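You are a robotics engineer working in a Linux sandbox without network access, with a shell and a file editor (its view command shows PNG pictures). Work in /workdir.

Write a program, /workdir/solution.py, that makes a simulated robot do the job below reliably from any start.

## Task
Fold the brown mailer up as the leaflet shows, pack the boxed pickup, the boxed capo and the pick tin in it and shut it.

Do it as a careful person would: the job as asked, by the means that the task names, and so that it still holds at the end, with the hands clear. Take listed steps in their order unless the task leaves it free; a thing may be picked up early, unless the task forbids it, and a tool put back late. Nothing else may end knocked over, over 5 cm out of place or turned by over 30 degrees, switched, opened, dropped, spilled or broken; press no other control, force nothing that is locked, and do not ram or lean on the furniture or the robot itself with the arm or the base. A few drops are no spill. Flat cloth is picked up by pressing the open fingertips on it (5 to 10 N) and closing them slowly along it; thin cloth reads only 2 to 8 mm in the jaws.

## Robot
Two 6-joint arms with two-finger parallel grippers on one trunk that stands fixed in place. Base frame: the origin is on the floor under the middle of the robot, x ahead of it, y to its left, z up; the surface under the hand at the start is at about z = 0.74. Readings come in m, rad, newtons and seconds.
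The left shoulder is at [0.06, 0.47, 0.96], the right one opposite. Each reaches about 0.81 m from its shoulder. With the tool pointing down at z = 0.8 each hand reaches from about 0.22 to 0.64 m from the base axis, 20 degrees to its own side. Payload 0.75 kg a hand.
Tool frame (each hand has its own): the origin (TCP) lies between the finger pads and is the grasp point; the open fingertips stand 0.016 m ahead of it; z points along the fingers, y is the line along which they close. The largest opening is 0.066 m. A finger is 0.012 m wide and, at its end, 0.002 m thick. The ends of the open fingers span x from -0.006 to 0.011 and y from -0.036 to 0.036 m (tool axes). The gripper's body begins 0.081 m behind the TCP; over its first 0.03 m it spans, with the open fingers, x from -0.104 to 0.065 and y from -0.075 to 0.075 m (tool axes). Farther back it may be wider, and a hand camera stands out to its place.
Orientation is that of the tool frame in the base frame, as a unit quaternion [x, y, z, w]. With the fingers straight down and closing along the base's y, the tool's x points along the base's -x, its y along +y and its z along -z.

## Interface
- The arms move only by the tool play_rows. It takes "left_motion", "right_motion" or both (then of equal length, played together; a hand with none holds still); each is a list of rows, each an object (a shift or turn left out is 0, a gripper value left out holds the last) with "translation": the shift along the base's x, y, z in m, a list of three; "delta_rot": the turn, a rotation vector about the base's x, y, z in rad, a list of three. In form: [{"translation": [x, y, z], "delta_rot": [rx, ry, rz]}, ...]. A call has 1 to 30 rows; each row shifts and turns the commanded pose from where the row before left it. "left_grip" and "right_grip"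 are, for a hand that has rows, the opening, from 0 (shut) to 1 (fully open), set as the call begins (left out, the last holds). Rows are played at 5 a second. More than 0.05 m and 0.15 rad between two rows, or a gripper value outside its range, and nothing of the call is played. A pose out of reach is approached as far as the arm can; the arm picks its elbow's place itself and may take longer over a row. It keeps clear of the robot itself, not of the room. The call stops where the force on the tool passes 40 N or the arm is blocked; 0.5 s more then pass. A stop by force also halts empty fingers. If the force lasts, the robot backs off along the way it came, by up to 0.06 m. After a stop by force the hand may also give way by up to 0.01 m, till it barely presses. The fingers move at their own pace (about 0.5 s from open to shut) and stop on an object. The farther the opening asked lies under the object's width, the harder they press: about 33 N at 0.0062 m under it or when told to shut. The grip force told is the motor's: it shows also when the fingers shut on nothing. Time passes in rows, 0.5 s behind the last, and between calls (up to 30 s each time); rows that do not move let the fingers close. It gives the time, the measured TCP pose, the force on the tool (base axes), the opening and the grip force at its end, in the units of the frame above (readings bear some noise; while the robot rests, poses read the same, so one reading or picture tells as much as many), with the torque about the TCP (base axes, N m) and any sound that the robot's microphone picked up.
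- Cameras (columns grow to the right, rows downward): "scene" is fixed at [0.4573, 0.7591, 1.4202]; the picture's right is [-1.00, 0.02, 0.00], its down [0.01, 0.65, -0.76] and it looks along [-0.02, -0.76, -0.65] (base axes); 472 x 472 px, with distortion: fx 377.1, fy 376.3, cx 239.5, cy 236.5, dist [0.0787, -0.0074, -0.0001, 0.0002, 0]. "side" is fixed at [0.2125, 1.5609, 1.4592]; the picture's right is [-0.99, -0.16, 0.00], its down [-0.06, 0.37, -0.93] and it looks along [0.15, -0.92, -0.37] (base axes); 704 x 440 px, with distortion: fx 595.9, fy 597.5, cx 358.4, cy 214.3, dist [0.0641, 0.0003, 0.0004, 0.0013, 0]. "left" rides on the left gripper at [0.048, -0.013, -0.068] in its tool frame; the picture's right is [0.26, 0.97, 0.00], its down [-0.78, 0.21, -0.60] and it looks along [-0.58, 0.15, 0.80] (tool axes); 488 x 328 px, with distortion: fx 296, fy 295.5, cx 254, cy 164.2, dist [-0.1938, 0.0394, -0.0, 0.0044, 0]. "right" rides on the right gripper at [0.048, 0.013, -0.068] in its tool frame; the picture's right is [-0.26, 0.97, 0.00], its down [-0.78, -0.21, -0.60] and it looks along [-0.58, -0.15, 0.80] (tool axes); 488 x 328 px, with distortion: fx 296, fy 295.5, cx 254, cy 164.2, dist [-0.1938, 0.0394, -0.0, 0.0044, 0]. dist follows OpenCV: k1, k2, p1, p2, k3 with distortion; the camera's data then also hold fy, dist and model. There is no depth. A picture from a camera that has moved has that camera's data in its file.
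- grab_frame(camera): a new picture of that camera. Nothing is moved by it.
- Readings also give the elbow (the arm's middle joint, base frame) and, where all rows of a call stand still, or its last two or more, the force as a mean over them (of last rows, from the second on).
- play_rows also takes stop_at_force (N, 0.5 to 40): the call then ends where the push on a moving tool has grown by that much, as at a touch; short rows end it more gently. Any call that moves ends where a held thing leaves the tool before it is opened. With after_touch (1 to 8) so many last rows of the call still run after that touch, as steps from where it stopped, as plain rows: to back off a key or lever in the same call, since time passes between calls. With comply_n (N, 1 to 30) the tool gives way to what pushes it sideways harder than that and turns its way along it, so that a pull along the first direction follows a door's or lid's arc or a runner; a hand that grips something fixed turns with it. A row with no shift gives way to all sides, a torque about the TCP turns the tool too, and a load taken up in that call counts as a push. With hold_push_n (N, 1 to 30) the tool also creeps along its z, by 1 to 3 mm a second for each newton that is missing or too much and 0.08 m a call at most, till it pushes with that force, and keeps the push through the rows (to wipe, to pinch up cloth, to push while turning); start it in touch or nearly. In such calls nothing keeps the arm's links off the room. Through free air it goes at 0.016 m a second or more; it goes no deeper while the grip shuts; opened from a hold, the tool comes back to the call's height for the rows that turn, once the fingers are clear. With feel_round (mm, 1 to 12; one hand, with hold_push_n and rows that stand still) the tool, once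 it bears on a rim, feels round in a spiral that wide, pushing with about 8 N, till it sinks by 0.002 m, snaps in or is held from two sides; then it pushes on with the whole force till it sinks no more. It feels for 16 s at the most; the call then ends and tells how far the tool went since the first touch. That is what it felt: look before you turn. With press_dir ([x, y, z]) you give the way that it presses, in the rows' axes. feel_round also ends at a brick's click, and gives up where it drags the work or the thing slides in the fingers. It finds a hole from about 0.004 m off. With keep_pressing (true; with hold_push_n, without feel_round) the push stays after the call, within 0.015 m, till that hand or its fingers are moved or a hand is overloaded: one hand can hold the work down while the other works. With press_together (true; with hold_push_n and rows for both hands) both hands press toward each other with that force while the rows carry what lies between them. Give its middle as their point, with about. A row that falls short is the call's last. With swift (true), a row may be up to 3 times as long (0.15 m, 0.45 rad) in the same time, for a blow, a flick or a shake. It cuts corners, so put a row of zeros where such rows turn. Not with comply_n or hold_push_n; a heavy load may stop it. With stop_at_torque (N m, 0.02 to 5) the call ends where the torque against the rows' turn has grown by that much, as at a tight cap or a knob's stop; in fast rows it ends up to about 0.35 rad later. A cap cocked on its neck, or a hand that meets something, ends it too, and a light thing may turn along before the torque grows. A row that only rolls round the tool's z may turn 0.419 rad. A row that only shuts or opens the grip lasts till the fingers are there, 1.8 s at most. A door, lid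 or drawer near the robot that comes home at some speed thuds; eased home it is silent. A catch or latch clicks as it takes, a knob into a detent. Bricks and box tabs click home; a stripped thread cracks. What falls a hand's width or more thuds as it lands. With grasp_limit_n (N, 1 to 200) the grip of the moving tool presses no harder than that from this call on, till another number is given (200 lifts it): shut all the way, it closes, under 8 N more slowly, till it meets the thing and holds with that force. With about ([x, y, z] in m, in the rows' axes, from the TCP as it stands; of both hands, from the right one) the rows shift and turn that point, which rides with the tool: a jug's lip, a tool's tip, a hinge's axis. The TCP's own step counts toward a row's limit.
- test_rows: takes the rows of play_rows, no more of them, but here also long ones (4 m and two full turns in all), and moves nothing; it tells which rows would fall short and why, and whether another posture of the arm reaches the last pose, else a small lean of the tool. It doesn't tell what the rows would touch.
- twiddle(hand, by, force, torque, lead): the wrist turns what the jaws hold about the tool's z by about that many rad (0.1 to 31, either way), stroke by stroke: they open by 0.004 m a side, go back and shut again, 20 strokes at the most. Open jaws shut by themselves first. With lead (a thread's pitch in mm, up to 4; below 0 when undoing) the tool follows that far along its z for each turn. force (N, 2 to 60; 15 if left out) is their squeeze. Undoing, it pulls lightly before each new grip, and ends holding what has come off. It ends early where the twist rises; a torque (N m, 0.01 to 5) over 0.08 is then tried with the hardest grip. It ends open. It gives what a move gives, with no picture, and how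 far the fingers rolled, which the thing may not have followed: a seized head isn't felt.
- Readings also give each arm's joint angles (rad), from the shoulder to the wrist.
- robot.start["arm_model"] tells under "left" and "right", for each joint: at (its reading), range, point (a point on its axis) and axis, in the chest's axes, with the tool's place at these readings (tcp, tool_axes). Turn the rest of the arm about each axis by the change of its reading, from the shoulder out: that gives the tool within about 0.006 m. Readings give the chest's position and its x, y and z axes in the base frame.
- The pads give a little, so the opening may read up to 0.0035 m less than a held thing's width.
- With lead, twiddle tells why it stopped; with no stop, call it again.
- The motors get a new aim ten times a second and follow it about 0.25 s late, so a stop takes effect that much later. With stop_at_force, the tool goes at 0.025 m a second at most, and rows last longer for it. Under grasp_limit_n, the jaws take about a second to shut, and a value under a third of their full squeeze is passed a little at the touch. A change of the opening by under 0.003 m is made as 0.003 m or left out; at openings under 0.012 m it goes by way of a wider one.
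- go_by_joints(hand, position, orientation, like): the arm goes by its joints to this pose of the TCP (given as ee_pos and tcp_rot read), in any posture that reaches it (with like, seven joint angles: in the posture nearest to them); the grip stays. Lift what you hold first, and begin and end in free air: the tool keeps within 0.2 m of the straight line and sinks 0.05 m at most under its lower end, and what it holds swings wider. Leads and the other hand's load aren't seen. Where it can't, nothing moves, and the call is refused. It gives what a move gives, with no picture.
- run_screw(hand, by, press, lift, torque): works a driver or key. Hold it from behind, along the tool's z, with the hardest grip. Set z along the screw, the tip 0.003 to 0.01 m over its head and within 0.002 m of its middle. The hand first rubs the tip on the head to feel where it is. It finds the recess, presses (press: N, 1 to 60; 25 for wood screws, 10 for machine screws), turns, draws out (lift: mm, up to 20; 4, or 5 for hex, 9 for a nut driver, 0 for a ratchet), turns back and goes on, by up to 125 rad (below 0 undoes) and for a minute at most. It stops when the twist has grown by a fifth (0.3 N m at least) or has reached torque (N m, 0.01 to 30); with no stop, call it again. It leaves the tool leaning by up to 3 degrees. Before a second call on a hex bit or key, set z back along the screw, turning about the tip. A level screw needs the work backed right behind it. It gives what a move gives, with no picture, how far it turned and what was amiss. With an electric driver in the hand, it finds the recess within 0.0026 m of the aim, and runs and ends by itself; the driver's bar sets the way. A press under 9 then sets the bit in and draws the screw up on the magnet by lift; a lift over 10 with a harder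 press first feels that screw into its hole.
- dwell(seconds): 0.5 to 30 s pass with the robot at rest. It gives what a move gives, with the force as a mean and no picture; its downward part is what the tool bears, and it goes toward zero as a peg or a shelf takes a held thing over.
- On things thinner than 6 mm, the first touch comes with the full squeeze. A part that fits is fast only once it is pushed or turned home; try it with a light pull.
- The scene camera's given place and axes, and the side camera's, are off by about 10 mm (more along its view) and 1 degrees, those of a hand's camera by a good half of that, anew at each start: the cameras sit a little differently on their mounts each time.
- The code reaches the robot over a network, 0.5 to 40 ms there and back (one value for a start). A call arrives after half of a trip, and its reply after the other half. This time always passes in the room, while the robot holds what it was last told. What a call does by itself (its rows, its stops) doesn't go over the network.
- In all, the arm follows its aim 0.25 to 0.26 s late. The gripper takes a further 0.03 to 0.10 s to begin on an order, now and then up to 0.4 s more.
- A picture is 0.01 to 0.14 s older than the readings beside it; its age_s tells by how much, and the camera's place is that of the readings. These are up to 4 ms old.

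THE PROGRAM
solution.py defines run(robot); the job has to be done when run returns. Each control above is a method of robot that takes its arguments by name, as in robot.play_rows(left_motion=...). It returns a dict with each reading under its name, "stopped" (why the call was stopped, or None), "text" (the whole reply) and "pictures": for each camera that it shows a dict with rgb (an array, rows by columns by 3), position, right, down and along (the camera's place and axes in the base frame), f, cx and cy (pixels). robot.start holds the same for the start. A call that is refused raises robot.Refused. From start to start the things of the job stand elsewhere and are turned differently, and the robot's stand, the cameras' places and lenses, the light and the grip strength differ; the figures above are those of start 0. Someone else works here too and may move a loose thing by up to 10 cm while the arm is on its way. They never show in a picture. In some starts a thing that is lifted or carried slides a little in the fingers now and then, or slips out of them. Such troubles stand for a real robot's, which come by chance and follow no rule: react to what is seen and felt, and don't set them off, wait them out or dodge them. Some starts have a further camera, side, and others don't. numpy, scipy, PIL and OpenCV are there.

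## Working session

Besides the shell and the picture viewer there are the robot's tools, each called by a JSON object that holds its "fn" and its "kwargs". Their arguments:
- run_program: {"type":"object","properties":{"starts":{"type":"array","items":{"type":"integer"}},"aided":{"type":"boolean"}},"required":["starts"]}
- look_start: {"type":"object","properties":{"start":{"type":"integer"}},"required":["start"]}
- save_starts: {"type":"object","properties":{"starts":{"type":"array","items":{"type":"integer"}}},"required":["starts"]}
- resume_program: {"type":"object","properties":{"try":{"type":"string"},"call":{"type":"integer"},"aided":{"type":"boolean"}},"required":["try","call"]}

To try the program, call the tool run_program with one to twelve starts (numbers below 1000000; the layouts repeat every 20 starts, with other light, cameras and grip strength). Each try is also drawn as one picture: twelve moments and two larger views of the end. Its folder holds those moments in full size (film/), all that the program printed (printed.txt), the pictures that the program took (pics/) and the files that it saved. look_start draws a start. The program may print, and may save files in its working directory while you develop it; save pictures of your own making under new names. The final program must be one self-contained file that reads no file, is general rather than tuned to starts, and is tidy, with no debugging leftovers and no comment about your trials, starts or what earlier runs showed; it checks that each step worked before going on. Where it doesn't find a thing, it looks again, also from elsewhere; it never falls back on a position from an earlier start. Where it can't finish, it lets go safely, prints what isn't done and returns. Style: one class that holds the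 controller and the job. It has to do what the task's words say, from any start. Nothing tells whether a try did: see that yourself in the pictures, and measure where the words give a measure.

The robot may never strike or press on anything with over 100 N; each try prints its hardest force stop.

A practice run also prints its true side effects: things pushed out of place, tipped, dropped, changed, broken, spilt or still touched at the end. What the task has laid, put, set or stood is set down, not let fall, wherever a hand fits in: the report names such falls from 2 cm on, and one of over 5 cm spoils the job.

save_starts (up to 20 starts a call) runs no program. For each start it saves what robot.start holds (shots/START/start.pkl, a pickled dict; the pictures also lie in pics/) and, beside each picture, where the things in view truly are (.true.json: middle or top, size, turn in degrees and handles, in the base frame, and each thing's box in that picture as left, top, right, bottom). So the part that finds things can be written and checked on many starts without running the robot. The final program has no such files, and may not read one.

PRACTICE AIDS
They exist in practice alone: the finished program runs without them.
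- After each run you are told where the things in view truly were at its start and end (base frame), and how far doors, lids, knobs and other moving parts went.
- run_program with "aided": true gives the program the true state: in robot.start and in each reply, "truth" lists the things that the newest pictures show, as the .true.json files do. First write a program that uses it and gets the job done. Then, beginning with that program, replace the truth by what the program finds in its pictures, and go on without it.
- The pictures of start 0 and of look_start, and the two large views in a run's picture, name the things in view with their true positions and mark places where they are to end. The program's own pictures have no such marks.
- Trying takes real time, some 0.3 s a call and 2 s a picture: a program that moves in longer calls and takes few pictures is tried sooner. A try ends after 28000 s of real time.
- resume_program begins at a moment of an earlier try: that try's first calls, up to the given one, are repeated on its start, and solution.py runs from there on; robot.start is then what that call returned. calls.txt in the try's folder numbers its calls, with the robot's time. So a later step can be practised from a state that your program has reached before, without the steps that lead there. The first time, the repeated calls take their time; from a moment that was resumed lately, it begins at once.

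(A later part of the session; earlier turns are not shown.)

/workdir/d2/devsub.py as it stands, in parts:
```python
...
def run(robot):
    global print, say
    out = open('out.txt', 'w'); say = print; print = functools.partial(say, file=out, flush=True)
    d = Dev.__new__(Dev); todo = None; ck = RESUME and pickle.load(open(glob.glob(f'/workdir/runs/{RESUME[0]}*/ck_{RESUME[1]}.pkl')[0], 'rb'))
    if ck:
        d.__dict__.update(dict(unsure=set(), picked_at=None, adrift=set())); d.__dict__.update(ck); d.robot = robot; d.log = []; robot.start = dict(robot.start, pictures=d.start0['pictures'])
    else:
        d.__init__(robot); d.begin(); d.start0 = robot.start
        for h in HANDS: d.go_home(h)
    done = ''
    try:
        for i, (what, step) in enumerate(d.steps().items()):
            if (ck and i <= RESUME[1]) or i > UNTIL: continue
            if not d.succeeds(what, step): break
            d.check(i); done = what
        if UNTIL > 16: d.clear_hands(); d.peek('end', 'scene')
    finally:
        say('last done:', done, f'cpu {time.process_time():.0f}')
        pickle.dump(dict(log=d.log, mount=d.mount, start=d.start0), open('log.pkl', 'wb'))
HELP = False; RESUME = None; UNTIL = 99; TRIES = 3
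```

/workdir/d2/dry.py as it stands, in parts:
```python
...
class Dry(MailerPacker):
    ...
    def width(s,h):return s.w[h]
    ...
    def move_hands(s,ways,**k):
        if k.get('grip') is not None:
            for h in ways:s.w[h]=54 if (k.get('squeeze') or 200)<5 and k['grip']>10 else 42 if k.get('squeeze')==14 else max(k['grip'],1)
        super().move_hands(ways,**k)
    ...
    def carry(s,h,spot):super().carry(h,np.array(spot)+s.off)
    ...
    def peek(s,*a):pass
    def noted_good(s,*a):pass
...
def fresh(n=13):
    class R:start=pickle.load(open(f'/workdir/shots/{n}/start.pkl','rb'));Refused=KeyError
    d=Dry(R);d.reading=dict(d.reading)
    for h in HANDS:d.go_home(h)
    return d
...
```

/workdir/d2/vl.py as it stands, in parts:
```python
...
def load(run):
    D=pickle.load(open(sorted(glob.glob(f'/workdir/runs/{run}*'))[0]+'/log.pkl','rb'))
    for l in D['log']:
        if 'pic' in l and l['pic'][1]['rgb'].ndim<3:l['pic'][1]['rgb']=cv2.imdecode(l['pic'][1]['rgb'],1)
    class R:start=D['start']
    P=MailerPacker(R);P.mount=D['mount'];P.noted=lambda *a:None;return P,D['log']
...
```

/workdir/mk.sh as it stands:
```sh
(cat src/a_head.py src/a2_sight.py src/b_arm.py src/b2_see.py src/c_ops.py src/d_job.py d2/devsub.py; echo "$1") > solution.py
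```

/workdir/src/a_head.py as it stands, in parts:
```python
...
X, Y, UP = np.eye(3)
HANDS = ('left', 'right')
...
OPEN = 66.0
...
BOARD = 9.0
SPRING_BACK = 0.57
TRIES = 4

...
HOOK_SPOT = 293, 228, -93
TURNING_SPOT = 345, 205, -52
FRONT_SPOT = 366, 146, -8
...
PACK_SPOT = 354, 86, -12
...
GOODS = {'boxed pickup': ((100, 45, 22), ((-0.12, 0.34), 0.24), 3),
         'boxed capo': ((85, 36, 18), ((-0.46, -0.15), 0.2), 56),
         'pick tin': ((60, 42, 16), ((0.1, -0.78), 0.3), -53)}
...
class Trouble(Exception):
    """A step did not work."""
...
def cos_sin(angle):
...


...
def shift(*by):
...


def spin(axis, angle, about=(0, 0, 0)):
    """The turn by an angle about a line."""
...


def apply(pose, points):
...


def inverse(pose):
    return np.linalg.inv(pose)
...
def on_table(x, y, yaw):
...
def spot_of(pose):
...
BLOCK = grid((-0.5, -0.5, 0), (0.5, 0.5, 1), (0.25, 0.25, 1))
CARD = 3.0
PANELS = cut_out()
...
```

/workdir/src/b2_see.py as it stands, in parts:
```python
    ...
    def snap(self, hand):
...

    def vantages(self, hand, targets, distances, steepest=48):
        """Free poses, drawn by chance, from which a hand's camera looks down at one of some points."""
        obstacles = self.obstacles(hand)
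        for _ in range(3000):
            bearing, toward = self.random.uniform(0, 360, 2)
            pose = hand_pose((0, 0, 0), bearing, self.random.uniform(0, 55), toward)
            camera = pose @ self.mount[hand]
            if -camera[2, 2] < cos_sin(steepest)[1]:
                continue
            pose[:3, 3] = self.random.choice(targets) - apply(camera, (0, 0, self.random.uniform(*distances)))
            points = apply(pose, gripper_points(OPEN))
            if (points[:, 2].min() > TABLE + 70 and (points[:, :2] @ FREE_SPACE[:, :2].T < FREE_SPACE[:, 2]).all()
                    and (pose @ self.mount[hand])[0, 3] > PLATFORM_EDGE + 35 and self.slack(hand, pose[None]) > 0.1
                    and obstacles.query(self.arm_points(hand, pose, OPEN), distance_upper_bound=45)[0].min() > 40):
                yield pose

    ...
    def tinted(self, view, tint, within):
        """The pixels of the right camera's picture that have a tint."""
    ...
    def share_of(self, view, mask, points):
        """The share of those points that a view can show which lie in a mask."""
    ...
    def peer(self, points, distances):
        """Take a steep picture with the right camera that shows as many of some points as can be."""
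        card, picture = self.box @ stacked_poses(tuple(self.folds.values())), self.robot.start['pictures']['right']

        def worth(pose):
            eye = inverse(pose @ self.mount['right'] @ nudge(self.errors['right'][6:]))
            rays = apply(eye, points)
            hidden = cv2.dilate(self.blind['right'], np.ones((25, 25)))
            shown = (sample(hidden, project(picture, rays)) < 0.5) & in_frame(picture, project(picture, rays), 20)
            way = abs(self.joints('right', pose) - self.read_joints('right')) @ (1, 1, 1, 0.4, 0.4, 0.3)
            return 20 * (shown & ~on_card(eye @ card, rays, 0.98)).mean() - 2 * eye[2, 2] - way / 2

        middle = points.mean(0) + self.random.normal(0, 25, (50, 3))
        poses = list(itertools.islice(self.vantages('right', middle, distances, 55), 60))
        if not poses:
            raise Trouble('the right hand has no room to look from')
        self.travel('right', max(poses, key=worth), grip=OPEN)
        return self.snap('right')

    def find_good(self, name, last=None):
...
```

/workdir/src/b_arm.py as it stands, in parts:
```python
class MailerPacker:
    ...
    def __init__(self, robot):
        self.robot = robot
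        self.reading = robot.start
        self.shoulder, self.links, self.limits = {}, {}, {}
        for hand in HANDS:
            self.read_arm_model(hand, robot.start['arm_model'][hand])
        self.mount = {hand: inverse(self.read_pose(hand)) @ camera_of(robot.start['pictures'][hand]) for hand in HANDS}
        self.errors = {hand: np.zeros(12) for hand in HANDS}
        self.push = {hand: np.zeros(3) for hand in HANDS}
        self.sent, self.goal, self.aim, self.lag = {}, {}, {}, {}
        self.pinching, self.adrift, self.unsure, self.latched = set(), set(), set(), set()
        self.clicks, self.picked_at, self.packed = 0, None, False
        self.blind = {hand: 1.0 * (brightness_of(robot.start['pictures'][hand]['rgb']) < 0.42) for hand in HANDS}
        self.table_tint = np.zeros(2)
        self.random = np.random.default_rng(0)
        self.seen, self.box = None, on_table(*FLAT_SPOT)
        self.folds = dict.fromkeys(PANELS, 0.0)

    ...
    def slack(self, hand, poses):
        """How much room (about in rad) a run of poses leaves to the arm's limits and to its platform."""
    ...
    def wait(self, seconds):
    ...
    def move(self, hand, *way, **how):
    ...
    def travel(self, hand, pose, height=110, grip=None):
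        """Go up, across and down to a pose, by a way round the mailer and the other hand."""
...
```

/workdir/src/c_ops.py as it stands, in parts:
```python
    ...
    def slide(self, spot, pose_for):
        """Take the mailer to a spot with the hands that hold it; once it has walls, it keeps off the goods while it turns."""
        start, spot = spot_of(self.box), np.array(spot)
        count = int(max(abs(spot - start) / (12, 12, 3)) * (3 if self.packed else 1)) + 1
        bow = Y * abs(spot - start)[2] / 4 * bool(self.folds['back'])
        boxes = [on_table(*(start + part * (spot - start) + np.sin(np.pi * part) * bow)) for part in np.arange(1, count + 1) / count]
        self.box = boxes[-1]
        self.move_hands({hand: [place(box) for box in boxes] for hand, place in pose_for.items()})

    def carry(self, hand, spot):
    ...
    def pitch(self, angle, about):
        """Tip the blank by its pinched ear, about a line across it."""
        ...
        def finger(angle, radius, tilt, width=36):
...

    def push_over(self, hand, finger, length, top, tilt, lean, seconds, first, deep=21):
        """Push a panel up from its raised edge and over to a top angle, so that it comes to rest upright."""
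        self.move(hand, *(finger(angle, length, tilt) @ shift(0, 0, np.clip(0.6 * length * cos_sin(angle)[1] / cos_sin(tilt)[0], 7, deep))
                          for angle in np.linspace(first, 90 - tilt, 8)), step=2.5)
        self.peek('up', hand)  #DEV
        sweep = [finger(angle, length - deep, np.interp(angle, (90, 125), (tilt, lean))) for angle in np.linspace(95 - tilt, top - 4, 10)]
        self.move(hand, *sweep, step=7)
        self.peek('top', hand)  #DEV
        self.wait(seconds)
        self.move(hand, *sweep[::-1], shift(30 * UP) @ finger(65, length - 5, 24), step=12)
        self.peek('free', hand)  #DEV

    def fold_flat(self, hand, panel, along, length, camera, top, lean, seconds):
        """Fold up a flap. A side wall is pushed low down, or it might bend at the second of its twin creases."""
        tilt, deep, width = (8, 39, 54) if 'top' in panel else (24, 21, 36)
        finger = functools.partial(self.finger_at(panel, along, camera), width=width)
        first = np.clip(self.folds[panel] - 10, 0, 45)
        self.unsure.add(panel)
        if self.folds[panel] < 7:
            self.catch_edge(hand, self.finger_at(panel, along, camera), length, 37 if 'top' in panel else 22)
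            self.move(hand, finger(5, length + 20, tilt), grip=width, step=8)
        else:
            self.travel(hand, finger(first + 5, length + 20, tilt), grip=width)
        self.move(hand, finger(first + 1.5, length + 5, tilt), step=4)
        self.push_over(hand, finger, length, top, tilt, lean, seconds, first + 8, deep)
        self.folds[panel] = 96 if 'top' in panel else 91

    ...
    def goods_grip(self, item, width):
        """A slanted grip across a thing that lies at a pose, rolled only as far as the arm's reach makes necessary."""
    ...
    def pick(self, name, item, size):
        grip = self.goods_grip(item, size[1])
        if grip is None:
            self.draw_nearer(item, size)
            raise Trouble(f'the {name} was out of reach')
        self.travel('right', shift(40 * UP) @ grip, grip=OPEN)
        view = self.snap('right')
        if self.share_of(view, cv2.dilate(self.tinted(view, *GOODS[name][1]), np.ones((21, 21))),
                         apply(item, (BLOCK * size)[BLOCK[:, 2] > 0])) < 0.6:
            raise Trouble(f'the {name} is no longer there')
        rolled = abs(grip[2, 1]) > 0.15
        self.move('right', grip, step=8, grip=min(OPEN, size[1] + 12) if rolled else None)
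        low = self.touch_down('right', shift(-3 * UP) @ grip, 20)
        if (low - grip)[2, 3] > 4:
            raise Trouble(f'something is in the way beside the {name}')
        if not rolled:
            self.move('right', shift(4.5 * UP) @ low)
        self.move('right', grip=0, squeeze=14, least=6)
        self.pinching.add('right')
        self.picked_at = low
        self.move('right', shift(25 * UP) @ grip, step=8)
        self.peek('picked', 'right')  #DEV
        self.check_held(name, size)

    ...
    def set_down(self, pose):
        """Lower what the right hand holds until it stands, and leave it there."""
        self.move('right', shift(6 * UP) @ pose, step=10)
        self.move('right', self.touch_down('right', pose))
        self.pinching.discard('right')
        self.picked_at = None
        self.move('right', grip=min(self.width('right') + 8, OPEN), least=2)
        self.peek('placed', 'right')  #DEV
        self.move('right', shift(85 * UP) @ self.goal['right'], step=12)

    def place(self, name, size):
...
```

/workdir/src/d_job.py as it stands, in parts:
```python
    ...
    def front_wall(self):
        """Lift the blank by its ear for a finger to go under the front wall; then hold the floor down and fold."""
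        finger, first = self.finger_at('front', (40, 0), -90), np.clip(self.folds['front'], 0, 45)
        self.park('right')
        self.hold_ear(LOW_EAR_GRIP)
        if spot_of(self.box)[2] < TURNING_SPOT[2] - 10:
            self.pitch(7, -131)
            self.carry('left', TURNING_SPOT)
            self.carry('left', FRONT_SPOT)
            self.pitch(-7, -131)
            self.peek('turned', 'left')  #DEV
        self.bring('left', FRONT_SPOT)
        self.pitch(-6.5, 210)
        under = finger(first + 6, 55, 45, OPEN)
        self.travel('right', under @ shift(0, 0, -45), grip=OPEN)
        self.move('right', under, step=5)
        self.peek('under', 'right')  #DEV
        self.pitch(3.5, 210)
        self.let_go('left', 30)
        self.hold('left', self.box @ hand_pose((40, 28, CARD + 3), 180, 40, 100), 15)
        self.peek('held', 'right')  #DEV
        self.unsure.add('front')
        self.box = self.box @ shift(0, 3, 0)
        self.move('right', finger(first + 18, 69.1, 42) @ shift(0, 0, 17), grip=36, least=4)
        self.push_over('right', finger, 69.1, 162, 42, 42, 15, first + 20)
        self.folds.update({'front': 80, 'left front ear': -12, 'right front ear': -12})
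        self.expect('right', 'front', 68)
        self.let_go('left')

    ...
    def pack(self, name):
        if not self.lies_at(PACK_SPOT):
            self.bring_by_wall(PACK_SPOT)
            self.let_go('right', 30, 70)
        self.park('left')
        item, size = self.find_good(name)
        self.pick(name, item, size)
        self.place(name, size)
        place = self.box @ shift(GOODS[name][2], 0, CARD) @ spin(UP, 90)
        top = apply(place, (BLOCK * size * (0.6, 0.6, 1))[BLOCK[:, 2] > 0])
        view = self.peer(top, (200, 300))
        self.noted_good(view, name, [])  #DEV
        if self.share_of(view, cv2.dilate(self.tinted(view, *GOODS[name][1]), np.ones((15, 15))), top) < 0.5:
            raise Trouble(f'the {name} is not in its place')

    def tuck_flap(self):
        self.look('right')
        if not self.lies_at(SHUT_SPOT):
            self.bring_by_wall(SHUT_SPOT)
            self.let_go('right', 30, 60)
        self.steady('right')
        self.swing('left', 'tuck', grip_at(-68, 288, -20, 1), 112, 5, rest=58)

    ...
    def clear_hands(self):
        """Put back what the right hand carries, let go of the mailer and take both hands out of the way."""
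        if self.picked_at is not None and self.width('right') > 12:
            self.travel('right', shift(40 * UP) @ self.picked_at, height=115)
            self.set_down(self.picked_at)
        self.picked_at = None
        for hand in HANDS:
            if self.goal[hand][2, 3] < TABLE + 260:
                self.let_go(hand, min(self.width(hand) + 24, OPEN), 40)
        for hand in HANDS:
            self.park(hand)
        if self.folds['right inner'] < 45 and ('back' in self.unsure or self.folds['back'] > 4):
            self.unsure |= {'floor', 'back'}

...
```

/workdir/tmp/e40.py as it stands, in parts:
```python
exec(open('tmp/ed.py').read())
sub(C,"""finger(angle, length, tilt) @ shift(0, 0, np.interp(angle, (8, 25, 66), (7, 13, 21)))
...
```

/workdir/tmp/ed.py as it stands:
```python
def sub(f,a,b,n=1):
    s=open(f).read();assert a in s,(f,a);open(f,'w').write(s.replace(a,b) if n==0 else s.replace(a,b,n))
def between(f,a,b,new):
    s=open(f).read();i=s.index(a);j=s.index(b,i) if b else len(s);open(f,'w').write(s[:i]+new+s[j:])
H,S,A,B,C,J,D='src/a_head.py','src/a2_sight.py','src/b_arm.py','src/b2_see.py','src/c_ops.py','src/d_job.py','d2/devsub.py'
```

```bash
cd /workdir; cat > tmp/e1.py <<'E'
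exec(open('tmp/ed.py').read())
# 1 hooks
between(C,"    def push_over(","        self.peek('up'",'''    def push_over(self, hand, finger, length, top, tilt, lean, seconds, first, deep=21):
        """Push a panel up from its raised edge and over to a top angle, so that it comes to rest upright."""
        angles = np.linspace(first, 90 - tilt, 10)
        depths = np.clip(0.6 * length * cos_sin(angles)[1] / cos_sin(tilt)[0], 7, np.interp(angles, (62, 82), (21, deep)))
        self.move(hand, *(finger(angle, length, tilt) @ shift(0, 0, depth) for angle, depth in zip(angles, depths)), step=2.5)
''')
sub(C,"(8, 39, 54)","(8, 29, 54)")
# 2 slide
sub(C,'''        boxes = [on_table(*(start + part * (spot - start) + np.sin(np.pi * part) * bow)) for part in np.arange(1, count + 1) / count]
        self.box = boxes[-1]
        self.move_hands({hand: [place(box) for box in boxes] for hand, place in pose_for.items()})
''','''        boxes = [on_table(*(start + part * (spot - start) + np.sin(np.pi * part) * bow)) for part in np.linspace(0, 1, count + 1)]
        try:
            self.move_hands({hand: [place(box) for box in boxes[1:]] for hand, place in pose_for.items()})
        finally:
            self.box = min(boxes, key=lambda box: sum(np.linalg.norm(place(box) - self.goal[hand]) for hand, place in pose_for.items()))
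''')
sub(H,"TURNING_SPOT =","INLAND_SPOT = 322, 226, -97\nTURNING_SPOT =")
sub(J,"            self.pitch(7, -131)\n","            self.carry('left', INLAND_SPOT)\n            self.pitch(7, -131)\n")
# 3 peer
sub(B,"def vantages(self, hand, targets, distances, steepest=48):","def vantages(self, hand, targets, distances, dip=48):")
sub(B,"cos_sin(steepest)[1]","cos_sin(dip)[1]")
sub(B,'''        poses = list(itertools.islice(self.vantages('right', middle, distances, 55), 60))
        if not poses:
            raise Trouble('the right hand has no room to look from')
        self.travel('right', max(poses, key=worth), grip=OPEN)
        return self.snap('right')
''','''        for dip, farther in ((55, 1), (46, 1.15), (38, 1.4)):
            poses = list(itertools.islice(self.vantages('right', middle, np.multiply(distances, farther), dip), 60))
            if len(poses) > 4:
                self.travel('right', max(poses, key=worth), grip=OPEN)
                return self.snap('right')
        raise Trouble('the right hand has no room to look from')
''')
# 4 in-box check
open(B,'a').write('''
    def lies_packed(self, name):
        """Whether one of the goods shows at its place in the mailer, where shade deepens its tint."""
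        size, (tint, within), x = GOODS[name]
        top = apply(self.box @ shift(x, 0, CARD) @ spin(UP, 90), (BLOCK * size * (0.6, 0.6, 1))[BLOCK[:, 2] > 0])
        for _ in range(3):
            view = self.peer(top, (200, 300))
            self.noted_good(view, name, [])  #DEV
            mask = np.max([self.tinted(view, np.multiply(tint, deeper), within) for deeper in (1, 1.35, 1.7)], 0)
            if self.share_of(view, cv2.dilate(mask, np.ones((15, 15))), top) > 0.5:
                return True
        return False
''')
between(J,"        self.pick(name, item, size)","    def tuck_flap",'''        if (abs(spot_of(inverse(self.box) @ item)[:2]) < (85, 35)).all():
            return
        self.pick(name, item, size)
        self.place(name, size)
        if not self.lies_packed(name):
            raise Trouble(f'the {name} is not in its place')

''')
# 5 slips
sub(C,"self.picked_at = low","self.picked = low, size[1]")
sub(C,"self.picked_at = None","self.picked = None")
sub(A,"self.picked_at","self.picked")
between(J,"        if self.picked_at is not None","        for hand in HANDS:\n            if self.goal",'''        self.wait(1.5)
        if self.picked and abs(self.width('right') - self.picked[1]) < 6:
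            self.travel('right', shift(40 * UP) @ self.picked[0], height=115)
            self.set_down(self.picked[0])
        self.picked = None
''')
sub(H,"TRIES = 4","TRIES = 6")
sub(D,"; TRIES = 3","")
sub(D,"picked_at=None","picked=None")
E
python tmp/e1.py; grep -n picked_at src/*.py d2/*.py; python d2/dry.py 3 5
```

```text
calls 234
```

```bash
cd /workdir; cat > tmp/p2.py <<'E'
import sys;sys.path.insert(0,'d2')
from dry import *
import json
for n in (2,):
    T={t['name']:t for f in glob.glob(f'shots/{n}/pics/*scene.true.json') for t in (lambda j:j if isinstance(j,list) else j.get('things',j))(json.load(open(f)))}
    d=fresh(n);d.box=on_table(*PACK_SPOT);d.folds.update({p:90 for p in PANELS if 'front' in p or 'back' in p or 'outer' in p or 'top' in p or 'inner' in p});d.snap=lambda h:None
    for name in GOODS:
        t=T[name];item=shift(BOARD*UP)@on_table(t['centre'][0]*1000,t['centre'][1]*1000,t['yaw']);size=GOODS[name][0]
        pts=apply(item,BLOCK*np.add(size,(20,20,0)))
        print(name,spot_of(item),[len(list(itertools.islice(d.vantages('right',pts,np.multiply((180,250),f),dip),60))) for dip,f in ((55,1),(46,1.15),(38,1.4))])
        g=d.goods_grip(item,size[1]);print('  grip',None if g is None else (d.slack('right',g[None]),np.degrees(np.arcsin(g[2,1])),g[:3,3]))
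E
python tmp/p2.py; grep -n "good\|TROUBLE" runs/070_start402/out.txt | tail -12 | cut -c1-200
```

```text
boxed pickup [605. -84. 132.] [1, 10, 60]
  grip (np.float64(-0.033704969041233435), np.float64(-17.999999999999996), array([605. , -84. , 760.2]))
boxed capo [ 491. -187.  132.] [60, 60, 60]
  grip (np.float64(0.4099539149058371), np.float64(3.4266256450295553e-15), array([ 491., -187.,  756.]))
pick tin [ 548. -135.  132.] [30, 60, 60]
  grip (np.float64(0.09389936762303441), np.float64(3.4266256450295553e-15), array([ 548., -135.,  756.]))
70:TROUBLE 527 the edge did not come up ['right_hook', 'fold_up', 'fold_flat', 'catch_edge']
77:TROUBLE 593 the arm was stopped: stopped in row 28 (right hand): the force on the tool passed its limit at 40 N (the readings are from after the stop); the commanded pose is now the measured one ['
185:1045 good boxed pickup 4 off 2.9 z 749 (100, 45, 22) e [ 3.1  1.2 -0.5]
187:TROUBLE 1045 the right hand has no room to look from ['pack', 'find_good', 'find_good', 'peer']
190:1064 good boxed pickup 1 off 3.7 z 749 (100, 45, 22) e [ 4.6  1.4 -2.1]
192:TROUBLE 1064 the right hand has no room to look from ['pack', 'find_good', 'find_good', 'peer']
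195:1083 good boxed pickup 4 off 3.6 z 749 (100, 45, 22) e [ 3.4 -2.6 -2. ]
197:TROUBLE 1083 the right hand has no room to look from ['pack', 'find_good', 'find_good', 'peer']
```

```bash
cd /workdir; sh mk.sh; python -c "import ast;ast.parse(open('solution.py').read())"; rm -rf src_bak6; cp -r src src_bak6; df -h . | tail -1
```

```text
/dev/vda        252G  8.2G   73G  11% /
```

{"fn": "run_program", "kwargs": {"starts": [400,402,406,416,503,505,507,510,511,513,518,519], "aided": true}}

```text
start 400: the program ran to its end; ended at 1649 s after 1029 calls; force stops 0; side effects: none; picture: runs/071_start400/film.png
truly, at the start (base frame, m): brown mailer middle [0.358, 0.155, 0.741], turned -122.0 degrees; boxed pickup middle [0.353, -0.239, 0.76], turned -81.0 degrees; brown mailer inside top [0.361, 0.153, 0.743], turned -122.0 degrees; boxed capo middle [0.505, -0.215, 0.758], turned -81.0 degrees; pick tin middle [0.429, -0.227, 0.757], turned -81.0 degrees; brown mailer right outer wall middle [0.284, 0.038, 0.741], turned to 0.0 degrees (shut 90.0, open 0.0); brown mailer front wall middle [0.277, 0.206, 0.741], turned to 0.0 degrees (shut 90.0, open 0.0); brown mailer right front ear middle [0.209, 0.098, 0.741], turned to -0.0 degrees (shut 90.0, open 0.0); brown mailer back wall middle [0.439, 0.103, 0.741], turned to -0.0 degrees (shut 90.0, open 0.0); brown mailer right wall top middle [0.264, 0.006, 0.741], turned to 0.0 degrees (shut 90.0, open 0.0); brown mailer right back ear middle [0.369, -0.004, 0.741], turned to 0.0 degrees (shut 90.0, open 0.0); brown mailer right inner wall middle [0.244, -0.025, 0.741], turned to 0.0 degrees (shut 90.0, open 0.0); brown mailer left outer wall middle [0.431, 0.271, 0.741], turned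 to 0.0 degrees (shut 90.0, open 0.0); brown mailer left front ear middle [0.346, 0.313, 0.741], turned to -0.0 degrees (shut 90.0, open 0.0); brown mailer left back ear middle [0.506, 0.212, 0.741], turned to 0.0 degrees (shut 90.0, open 0.0); red goods board middle [0.427, -0.228, 0.744], turned -81.0 degrees
truly, at the end (base frame, m): brown mailer middle [0.374, 0.136, 0.741], turned -89.0 degrees; red goods board middle [0.423, -0.228, 0.744], turned -81.0 degrees; brown mailer left wall top middle [0.373, 0.236, 0.811], turned to 82.5 degrees (shut 90.0, open 0.0); brown mailer left outer wall middle [0.373, 0.239, 0.776], turned to 89.6 degrees (shut 90.0, open 0.0); brown mailer left front ear middle [0.339, 0.235, 0.775], turned to 89.5 degrees (shut 90.0, open 0.0); brown mailer left inner wall middle [0.373, 0.232, 0.777], turned to 96.8 degrees (shut 90.0, open 0.0); brown mailer lid middle [0.375, 0.136, 0.808], turned to 91.1 degrees (shut 90.0, open 0.0); brown mailer front wall middle [0.312, 0.135, 0.776], turned to 89.2 degrees (shut 90.0, open 0.0); brown mailer tuck flap middle [0.315, 0.135, 0.775], turned to 88.5 degrees (shut 90.0, open 0.0); brown mailer back wall middle [0.435, 0.136, 0.776], turned to 91.1 degrees (shut 90.0, open 0.0); brown mailer right wall top middle [0.376, 0.035, 0.811], turned to 85.2 degrees (shut 90.0, open 0.0); orange jack plug middle [0.652, -0.246, 0.756], turned -179.0 degrees; brown mailer right inner wall middle [0.375, 0.039, 0.777], turned to 94.2 degrees (shut 90.0, open 0.0); orange patch cord middle [0.669, -0.364, 0.752]; orange jack plug middle [0.686, -0.246, 0.756], turned -180.0 degrees; blue jack plug middle [0.726, -0.246, 0.756], turned -2.0 degrees
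truly, parts that move: brown mailer right outer wall turns from 90 (shut) to 0 (open) degrees: 0 at the start, 0 to 90.3 on the way, 89.6 at the end; brown mailer front wall turns from 90 (shut) to 0 (open) degrees: 0 at the start, 0 to 147.9 on the way, 89.2 at the end; brown mailer right front ear turns from 90 (shut) to 0 (open) degrees: -0 at the start, -31.4 to 142.9 on the way, 89.5 at the end; brown mailer back wall turns from 90 (shut) to 0 (open) degrees: -0 at the start, -0.7 to 92.2 on the way, 91.1 at the end; brown mailer right wall top turns from 90 (shut) to 0 (open) degrees: 0 at the start, 0 to 154.3 on the way, 85.2 at the end; brown mailer right back ear turns from 90 (shut) to 0 (open) degrees: 0 at the start, 0 to 155.4 on the way, 89.6 at the end; brown mailer right inner wall turns from 90 (shut) to 0 (open) degrees: 0 at the start, 0 to 110.5 on the way, 94.2 at the end; brown mailer left outer wall turns from 90 (shut) to 0 (open) degrees: 0 at the start, -2 to 90.4 on the way, 89.6 at the end
last done: shutting the lid cpu 46

start 402: the program ran to its end; ended at 2050 s after 1296 calls; force stops 0; side effects: none; picture: runs/071_start402/film.png
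truly, at the start (base frame, m): brown mailer middle [0.291, 0.113, 0.741], turned -57.0 degrees; boxed pickup middle [0.605, -0.084, 0.76], turned 132.0 degrees; brown mailer inside top [0.294, 0.115, 0.743], turned -57.0 degrees; boxed capo middle [0.491, -0.187, 0.758], turned 132.0 degrees; pick tin middle [0.548, -0.135, 0.757], turned 132.0 degrees; brown mailer back wall middle [0.371, 0.165, 0.741], turned to -0.0 degrees (shut 90.0, open 0.0); brown mailer lid middle [0.451, 0.216, 0.741], turned to -0.0 degrees (shut 90.0, open 0.0); brown mailer right back ear middle [0.439, 0.057, 0.741], turned to 0.0 degrees (shut 90.0, open 0.0); brown mailer right lid wing middle [0.515, 0.117, 0.741], turned to 0.0 degrees (shut 90.0, open 0.0); brown mailer right outer wall middle [0.366, -0.003, 0.741], turned to 0.0 degrees (shut 90.0, open 0.0); brown mailer left back ear middle [0.301, 0.271, 0.741], turned to 0.0 degrees (shut 90.0, open 0.0); brown mailer right front ear middle [0.28, -0.046, 0.741], turned to -0.0 degrees (shut 90.0, open 0.0); brown mailer right inner wall middle [0.406, -0.066, 0.741], turned to 0.0 degrees (shut 90.0, open 0.0); brown mailer right wall top middle [0.386, -0.035, 0.741], turned to 0.0 degrees (shut 90.0, open 0.0); brown mailer left lid wing middle [0.387, 0.315, 0.741], turned to 0.0 degrees (shut 90.0, open 0.0); brown mailer tuck flap middle [0.527, 0.265, 0.741], turned to -0.0 degrees (shut 90.0, open 0.0)
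truly, at the end (base frame, m): brown mailer middle [0.394, 0.127, 0.741], turned -92.0 degrees; brown mailer left wall top middle [0.397, 0.227, 0.811], turned to 82.2 degrees (shut 90.0, open 0.0); brown mailer left outer wall middle [0.397, 0.23, 0.776], turned to 89.7 degrees (shut 90.0, open 0.0); brown mailer left inner wall middle [0.397, 0.223, 0.777], turned to 97.1 degrees (shut 90.0, open 0.0); brown mailer left lid wing middle [0.398, 0.216, 0.783], turned to 97.3 degrees (shut 90.0, open 0.0); mailer leaflet middle [0.592, 0.479, 0.873], turned -43.0 degrees; brown mailer lid middle [0.394, 0.127, 0.808], turned to 91.1 degrees (shut 90.0, open 0.0); brown mailer front wall middle [0.332, 0.129, 0.776], turned to 89.2 degrees (shut 90.0, open 0.0); red goods board middle [0.553, -0.133, 0.744], turned 132.0 degrees; brown mailer tuck flap middle [0.335, 0.129, 0.775], turned to 88.5 degrees (shut 90.0, open 0.0); brown mailer back wall middle [0.455, 0.125, 0.776], turned to 91.1 degrees (shut 90.0, open 0.0); brown mailer right wall top middle [0.391, 0.027, 0.811], turned to 84.8 degrees (shut 90.0, open 0.0); brown mailer right outer wall middle [0.391, 0.023, 0.776], turned to 89.6 degrees (shut 90.0, open 0.0); brown mailer right inner wall middle [0.391, 0.031, 0.777], turned to 94.6 degrees (shut 90.0, open 0.0)
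truly, parts that move: brown mailer back wall turns from 90 (shut) to 0 (open) degrees: -0 at the start, -0.6 to 92.2 on the way, 91.1 at the end; brown mailer lid turns from 90 (shut) to 0 (open) degrees: -0 at the start, -3 to 91.1 on the way, 91.1 at the end; brown mailer right back ear turns from 90 (shut) to 0 (open) degrees: 0 at the start, 0 to 158.6 on the way, 89.6 at the end; brown mailer right lid wing turns from 90 (shut) to 0 (open) degrees: 0 at the start, -2.4 to 162.7 on the way, 96.6 at the end; brown mailer right outer wall turns from 90 (shut) to 0 (open) degrees: 0 at the start, 0 to 90.3 on the way, 89.6 at the end; brown mailer left back ear turns from 90 (shut) to 0 (open) degrees: 0 at the start, 0 to 153.4 on the way, 89.6 at the end; brown mailer right front ear turns from 90 (shut) to 0 (open) degrees: -0 at the start, -36.2 to 145.8 on the way, 89.5 at the end; brown mailer right inner wall turns from 90 (shut) to 0 (open) degrees: 0 at the start, -0.2 to 110.9 on the way, 94.6 at the end
TROUBLE 490 the edge did not come up ['right_hook', 'fold_up', 'fold_flat', 'catch_edge']
TROUBLE 886 the boxed pickup was out of reach ['pack', 'pick']
TROUBLE 927 something is in the way beside the boxed pickup ['pack', 'pick']
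TROUBLE 964 something is in the way beside the boxed pickup ['pack', 'pick']
last done: shutting the lid cpu 54

start 406: the program ran to its end; ended at 1636 s after 1078 calls; force stops 1, the hardest at 40 N; side effects: none; picture: runs/071_start406/film.png
truly, at the start (base frame, m): brown mailer middle [0.294, 0.084, 0.741], turned -115.0 degrees; boxed pickup middle [0.313, -0.288, 0.76], turned -73.0 degrees; brown mailer inside top [0.298, 0.082, 0.743], turned -115.0 degrees; boxed capo middle [0.461, -0.244, 0.758], turned -73.0 degrees; pick tin middle [0.387, -0.266, 0.757], turned -73.0 degrees; brown mailer back wall middle [0.381, 0.043, 0.741], turned to -0.0 degrees (shut 90.0, open 0.0); red goods board middle [0.385, -0.267, 0.744], turned -73.0 degrees; orange jack plug middle [0.552, -0.246, 0.756], turned -179.0 degrees; brown mailer right back ear middle [0.326, -0.072, 0.741], turned to 0.0 degrees (shut 90.0, open 0.0); orange patch cord middle [0.569, -0.364, 0.752]; brown mailer lid middle [0.466, 0.003, 0.741], turned to -0.0 degrees (shut 90.0, open 0.0); brown mailer left back ear middle [0.434, 0.159, 0.741], turned to 0.0 degrees (shut 90.0, open 0.0); orange jack plug middle [0.586, -0.246, 0.756], turned -180.0 degrees; brown mailer right outer wall middle [0.235, -0.041, 0.741], turned to 0.0 degrees (shut 90.0, open 0.0); brown mailer right lid wing middle [0.417, -0.104, 0.741], turned to 0.0 degrees (shut 90.0, open 0.0); brown mailer left outer wall middle [0.353, 0.209, 0.741], turned to 0.0 degrees (shut 90.0, open 0.0)
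truly, at the end (base frame, m): brown mailer middle [0.356, 0.08, 0.741], turned -13.0 degrees; boxed pickup middle [0.359, 0.084, 0.754], turned -103.0 degrees; brown mailer inside top [0.357, 0.084, 0.743], turned -13.0 degrees; boxed capo middle [0.433, -0.243, 0.758], turned -74.0 degrees; pick tin middle [0.389, -0.263, 0.757], turned -70.0 degrees; brown mailer tuck flap middle [0.37, 0.142, 0.961], turned to 0.6 degrees (shut 90.0, open 0.0); red goods board middle [0.388, -0.264, 0.744], turned -73.0 degrees; brown mailer left lid wing middle [0.255, 0.167, 0.871], turned to 0.2 degrees (shut 90.0, open 0.0); brown mailer lid middle [0.37, 0.141, 0.87], turned to -1.0 degrees (shut 90.0, open 0.0); brown mailer back wall middle [0.37, 0.14, 0.776], turned to 89.9 degrees (shut 90.0, open 0.0); brown mailer right lid wing middle [0.485, 0.115, 0.871], turned to -1.4 degrees (shut 90.0, open 0.0); orange jack plug middle [0.552, -0.246, 0.756], turned -179.0 degrees; brown mailer left back ear middle [0.266, 0.135, 0.775], turned to 89.6 degrees (shut 90.0, open 0.0); brown mailer left wall top middle [0.258, 0.102, 0.811], turned to 80.9 degrees (shut 90.0, open 0.0); orange patch cord middle [0.569, -0.364, 0.752]; orange jack plug middle [0.586, -0.246, 0.756], turned -180.0 degrees
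truly, parts that move: brown mailer back wall turns from 90 (shut) to 0 (open) degrees: -0 at the start, -0.5 to 91.9 on the way, 89.9 at the end; brown mailer right back ear turns from 90 (shut) to 0 (open) degrees: 0 at the start, 0 to 155.3 on the way, 89.6 at the end; brown mailer lid turns from 90 (shut) to 0 (open) degrees: -0 at the start, -1.3 to 3.5 on the way, -1 at the end; brown mailer left back ear turns from 90 (shut) to 0 (open) degrees: 0 at the start, 0 to 152.4 on the way, 89.6 at the end; brown mailer right outer wall turns from 90 (shut) to 0 (open) degrees: 0 at the start, 0 to 90.3 on the way, 89.6 at the end; brown mailer right lid wing turns from 90 (shut) to 0 (open) degrees: 0 at the start, -2.4 to 0.6 on the way, -1.4 at the end; brown mailer left outer wall turns from 90 (shut) to 0 (open) degrees: 0 at the start, 0 to 90.4 on the way, 89.7 at the end; brown mailer left inner wall turns from 90 (shut) to 0 (open) degrees: 0 at the start, 0 to 108.6 on the way, 98.4 at the end
TROUBLE 293 the edge did not come up ['right_back_ear', 'fold_up', 'fold_flat', 'catch_edge']
TROUBLE 481 the arm was stopped: stopped in row 23 (left hand): the force on the tool passed its limit at 40 N (the readings are from after the stop); the commanded pose is now the measured one ['right_hook', 'fold_up', 'fold_flat', 'push_over']
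TROUBLE 903 the boxed capo is no longer there ['pack', 'pick']
TROUBLE 936 something is in the way beside the boxed capo ['pack', 'pick']
TROUBLE 968 something is in the way beside the boxed capo ['pack', 'pick']
TROUBLE 1000 something is in the way beside the boxed capo ['pack', 'pick']
TROUBLE 1033 something is in the way beside the boxed capo ['pack', 'pick']
TROUBLE 1065 something is in the way beside the boxed capo ['pack', 'pick']
last done: packing the boxed pickup cpu 46

start 416: the program ran to its end; ended at 1756 s after 1089 calls; force stops 0; side effects: none; picture: runs/071_start416/film.png
truly, at the start (base frame, m): brown mailer middle [0.352, 0.249, 0.741], turned -74.0 degrees; boxed pickup middle [0.449, -0.235, 0.76], turned 14.0 degrees; brown mailer inside top [0.356, 0.25, 0.743], turned -74.0 degrees; boxed capo middle [0.411, -0.085, 0.758], turned 14.0 degrees; pick tin middle [0.43, -0.16, 0.757], turned 14.0 degrees; red goods board middle [0.431, -0.162, 0.744], turned 14.0 degrees; brown mailer right inner wall middle [0.411, 0.044, 0.741], turned to 0.0 degrees (shut 90.0, open 0.0); orange jack plug middle [0.602, -0.146, 0.756], turned -179.0 degrees; brown mailer right wall top middle [0.401, 0.08, 0.741], turned to 0.0 degrees (shut 90.0, open 0.0); orange jack plug middle [0.636, -0.146, 0.756], turned -180.0 degrees; brown mailer right outer wall middle [0.39, 0.116, 0.741], turned to 0.0 degrees (shut 90.0, open 0.0); brown mailer right front ear middle [0.296, 0.1, 0.741], turned to -0.0 degrees (shut 90.0, open 0.0); brown mailer front wall middle [0.26, 0.222, 0.741], turned to 0.0 degrees (shut 90.0, open 0.0); orange patch cord middle [0.619, -0.264, 0.752]; blue jack plug middle [0.676, -0.146, 0.756],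 turned -2.0 degrees; brown mailer right back ear middle [0.479, 0.152, 0.741], turned to 0.0 degrees (shut 90.0, open 0.0)
truly, at the end (base frame, m): brown mailer middle [0.387, 0.128, 0.741], turned -92.0 degrees; brown mailer left wall top middle [0.39, 0.228, 0.811], turned to 82.4 degrees (shut 90.0, open 0.0); brown mailer left front ear middle [0.356, 0.229, 0.775], turned to 89.6 degrees (shut 90.0, open 0.0); brown mailer left outer wall middle [0.391, 0.232, 0.776], turned to 89.6 degrees (shut 90.0, open 0.0); brown mailer left inner wall middle [0.39, 0.225, 0.777], turned to 97.0 degrees (shut 90.0, open 0.0); brown mailer left lid wing middle [0.391, 0.217, 0.783], turned to 97.2 degrees (shut 90.0, open 0.0); red goods board middle [0.431, -0.162, 0.744], turned 14.0 degrees; brown mailer lid middle [0.388, 0.128, 0.808], turned to 91.1 degrees (shut 90.0, open 0.0); brown mailer front wall middle [0.325, 0.13, 0.776], turned to 89.2 degrees (shut 90.0, open 0.0); brown mailer tuck flap middle [0.328, 0.13, 0.775], turned to 88.5 degrees (shut 90.0, open 0.0); orange patch cord middle [0.619, -0.264, 0.752]; brown mailer back wall middle [0.448, 0.126, 0.776], turned to 91.1 degrees (shut 90.0, open 0.0); orange jack plug middle [0.602, -0.146, 0.756], turned -179.0 degrees; brown mailer right wall top middle [0.384, 0.028, 0.811], turned to 84.6 degrees (shut 90.0, open 0.0); brown mailer right outer wall middle [0.384, 0.025, 0.776], turned to 89.6 degrees (shut 90.0, open 0.0); brown mailer right inner wall middle [0.384, 0.032, 0.777], turned to 94.8 degrees (shut 90.0, open 0.0)
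truly, parts that move: brown mailer right inner wall turns from 90 (shut) to 0 (open) degrees: 0 at the start, 0 to 110.7 on the way, 94.8 at the end; brown mailer right wall top turns from 90 (shut) to 0 (open) degrees: 0 at the start, 0 to 153.6 on the way, 84.6 at the end; brown mailer right outer wall turns from 90 (shut) to 0 (open) degrees: 0 at the start, 0 to 90.3 on the way, 89.6 at the end; brown mailer right front ear turns from 90 (shut) to 0 (open) degrees: -0 at the start, -24.5 to 148.8 on the way, 89.5 at the end; brown mailer front wall turns from 90 (shut) to 0 (open) degrees: 0 at the start, 0 to 145.3 on the way, 89.2 at the end; brown mailer right back ear turns from 90 (shut) to 0 (open) degrees: 0 at the start, 0 to 150.8 on the way, 89.5 at the end; brown mailer left outer wall turns from 90 (shut) to 0 (open) degrees: 0 at the start, 0 to 90.4 on the way, 89.6 at the end; brown mailer back wall turns from 90 (shut) to 0 (open) degrees: -0 at the start, -0.5 to 92.2 on the way, 91.1 at the end
WRONG 931 False {} {} [-8.  3. -0.]
last done: shutting the lid cpu 52

start 503: the program ran to its end; ended at 1987 s after 1261 calls; force stops 1, the hardest at 40 N; side effects: none; picture: runs/071_start503/film.png
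truly, at the start (base frame, m): brown mailer middle [0.265, 0.304, 0.741], turned -64.0 degrees; boxed pickup middle [0.254, -0.122, 0.76], turned -75.0 degrees; brown mailer inside top [0.268, 0.306, 0.743], turned -64.0 degrees; boxed capo middle [0.403, -0.082, 0.758], turned -75.0 degrees; pick tin middle [0.329, -0.102, 0.757], turned -75.0 degrees; brown mailer back wall middle [0.351, 0.346, 0.741], turned to -0.0 degrees (shut 90.0, open 0.0); red goods board middle [0.327, -0.102, 0.744], turned -75.0 degrees; brown mailer lid middle [0.436, 0.387, 0.741], turned to -0.0 degrees (shut 90.0, open 0.0); brown mailer left back ear middle [0.295, 0.46, 0.741], turned to 0.0 degrees (shut 90.0, open 0.0); brown mailer left lid wing middle [0.385, 0.493, 0.741], turned to 0.0 degrees (shut 90.0, open 0.0); brown mailer right back ear middle [0.405, 0.23, 0.741], turned to 0.0 degrees (shut 90.0, open 0.0); brown mailer right lid wing middle [0.488, 0.281, 0.741], turned to 0.0 degrees (shut 90.0, open 0.0); brown mailer right inner wall middle [0.357, 0.112, 0.741], turned to 0.0 degrees (shut 90.0, open 0.0); brown mailer left outer wall middle [0.205, 0.428, 0.741], turned to 0.0 degrees (shut 90.0, open 0.0); brown mailer tuck flap middle [0.518, 0.426, 0.741], turned to -0.0 degrees (shut 90.0, open 0.0); brown mailer right outer wall middle [0.325, 0.18, 0.741], turned to 0.0 degrees (shut 90.0, open 0.0)
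truly, at the end (base frame, m): brown mailer left wall top middle [0.385, 0.218, 0.811], turned to 81.1 degrees (shut 90.0, open 0.0); brown mailer left outer wall middle [0.385, 0.221, 0.776], turned to 89.7 degrees (shut 90.0, open 0.0); brown mailer left front ear middle [0.351, 0.218, 0.775], turned to 89.6 degrees (shut 90.0, open 0.0); brown mailer left inner wall middle [0.385, 0.214, 0.778], turned to 98.2 degrees (shut 90.0, open 0.0); brown mailer left lid wing middle [0.386, 0.206, 0.783], turned to 97.8 degrees (shut 90.0, open 0.0); red goods board middle [0.326, -0.118, 0.744], turned -80.0 degrees; brown mailer lid middle [0.384, 0.117, 0.808], turned to 91.1 degrees (shut 90.0, open 0.0); orange patch cord middle [0.569, -0.214, 0.752]; brown mailer front wall middle [0.322, 0.118, 0.776], turned to 89.2 degrees (shut 90.0, open 0.0); brown mailer tuck flap middle [0.325, 0.118, 0.775], turned to 88.5 degrees (shut 90.0, open 0.0); brown mailer back wall middle [0.444, 0.117, 0.776], turned to 91.1 degrees (shut 90.0, open 0.0); orange jack plug middle [0.552, -0.096, 0.756], turned -179.0 degrees; brown mailer right wall top middle [0.382, 0.017, 0.811], turned to 84.2 degrees (shut 90.0, open 0.0); brown mailer right outer wall middle [0.382, 0.014, 0.776], turned to 89.6 degrees (shut 90.0, open 0.0); brown mailer right inner wall middle [0.382, 0.021, 0.777], turned to 95.2 degrees (shut 90.0, open 0.0); orange jack plug middle [0.586, -0.096, 0.756], turned -180.0 degrees
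truly, parts that move: brown mailer back wall turns from 90 (shut) to 0 (open) degrees: -0 at the start, -0.5 to 92.2 on the way, 91.1 at the end; brown mailer lid turns from 90 (shut) to 0 (open) degrees: -0 at the start, -10.4 to 91.1 on the way, 91.1 at the end; brown mailer left back ear turns from 90 (shut) to 0 (open) degrees: 0 at the start, 0 to 157.4 on the way, 89.6 at the end; brown mailer left lid wing turns from 90 (shut) to 0 (open) degrees: 0 at the start, 0 to 165.7 on the way, 97.8 at the end; brown mailer right back ear turns from 90 (shut) to 0 (open) degrees: 0 at the start, 0 to 155.7 on the way, 89.6 at the end; brown mailer right lid wing turns from 90 (shut) to 0 (open) degrees: 0 at the start, -2.4 to 164.4 on the way, 97.5 at the end; brown mailer right inner wall turns from 90 (shut) to 0 (open) degrees: 0 at the start, -1.3 to 110.9 on the way, 95.2 at the end; brown mailer left outer wall turns from 90 (shut) to 0 (open) degrees: 0 at the start, -0.4 to 90.4 on the way, 89.7 at the end
TROUBLE 448 the arm was stopped: stopped in row 4 (left hand): the force on the tool passed its limit at 40 N (the readings are from after the stop); the commanded pose is now the measured one ['right_hook', 'fold_up', 'fold_flat', 'catch_edge']
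TROUBLE 572 the edge did not come up ['right_hook', 'fold_up', 'fold_flat', 'catch_edge']
last done: shutting the lid cpu 52

start 505: the program ran to its end; ended at 1720 s after 1090 calls; force stops 0; side effects: none; picture: runs/071_start505/film.png
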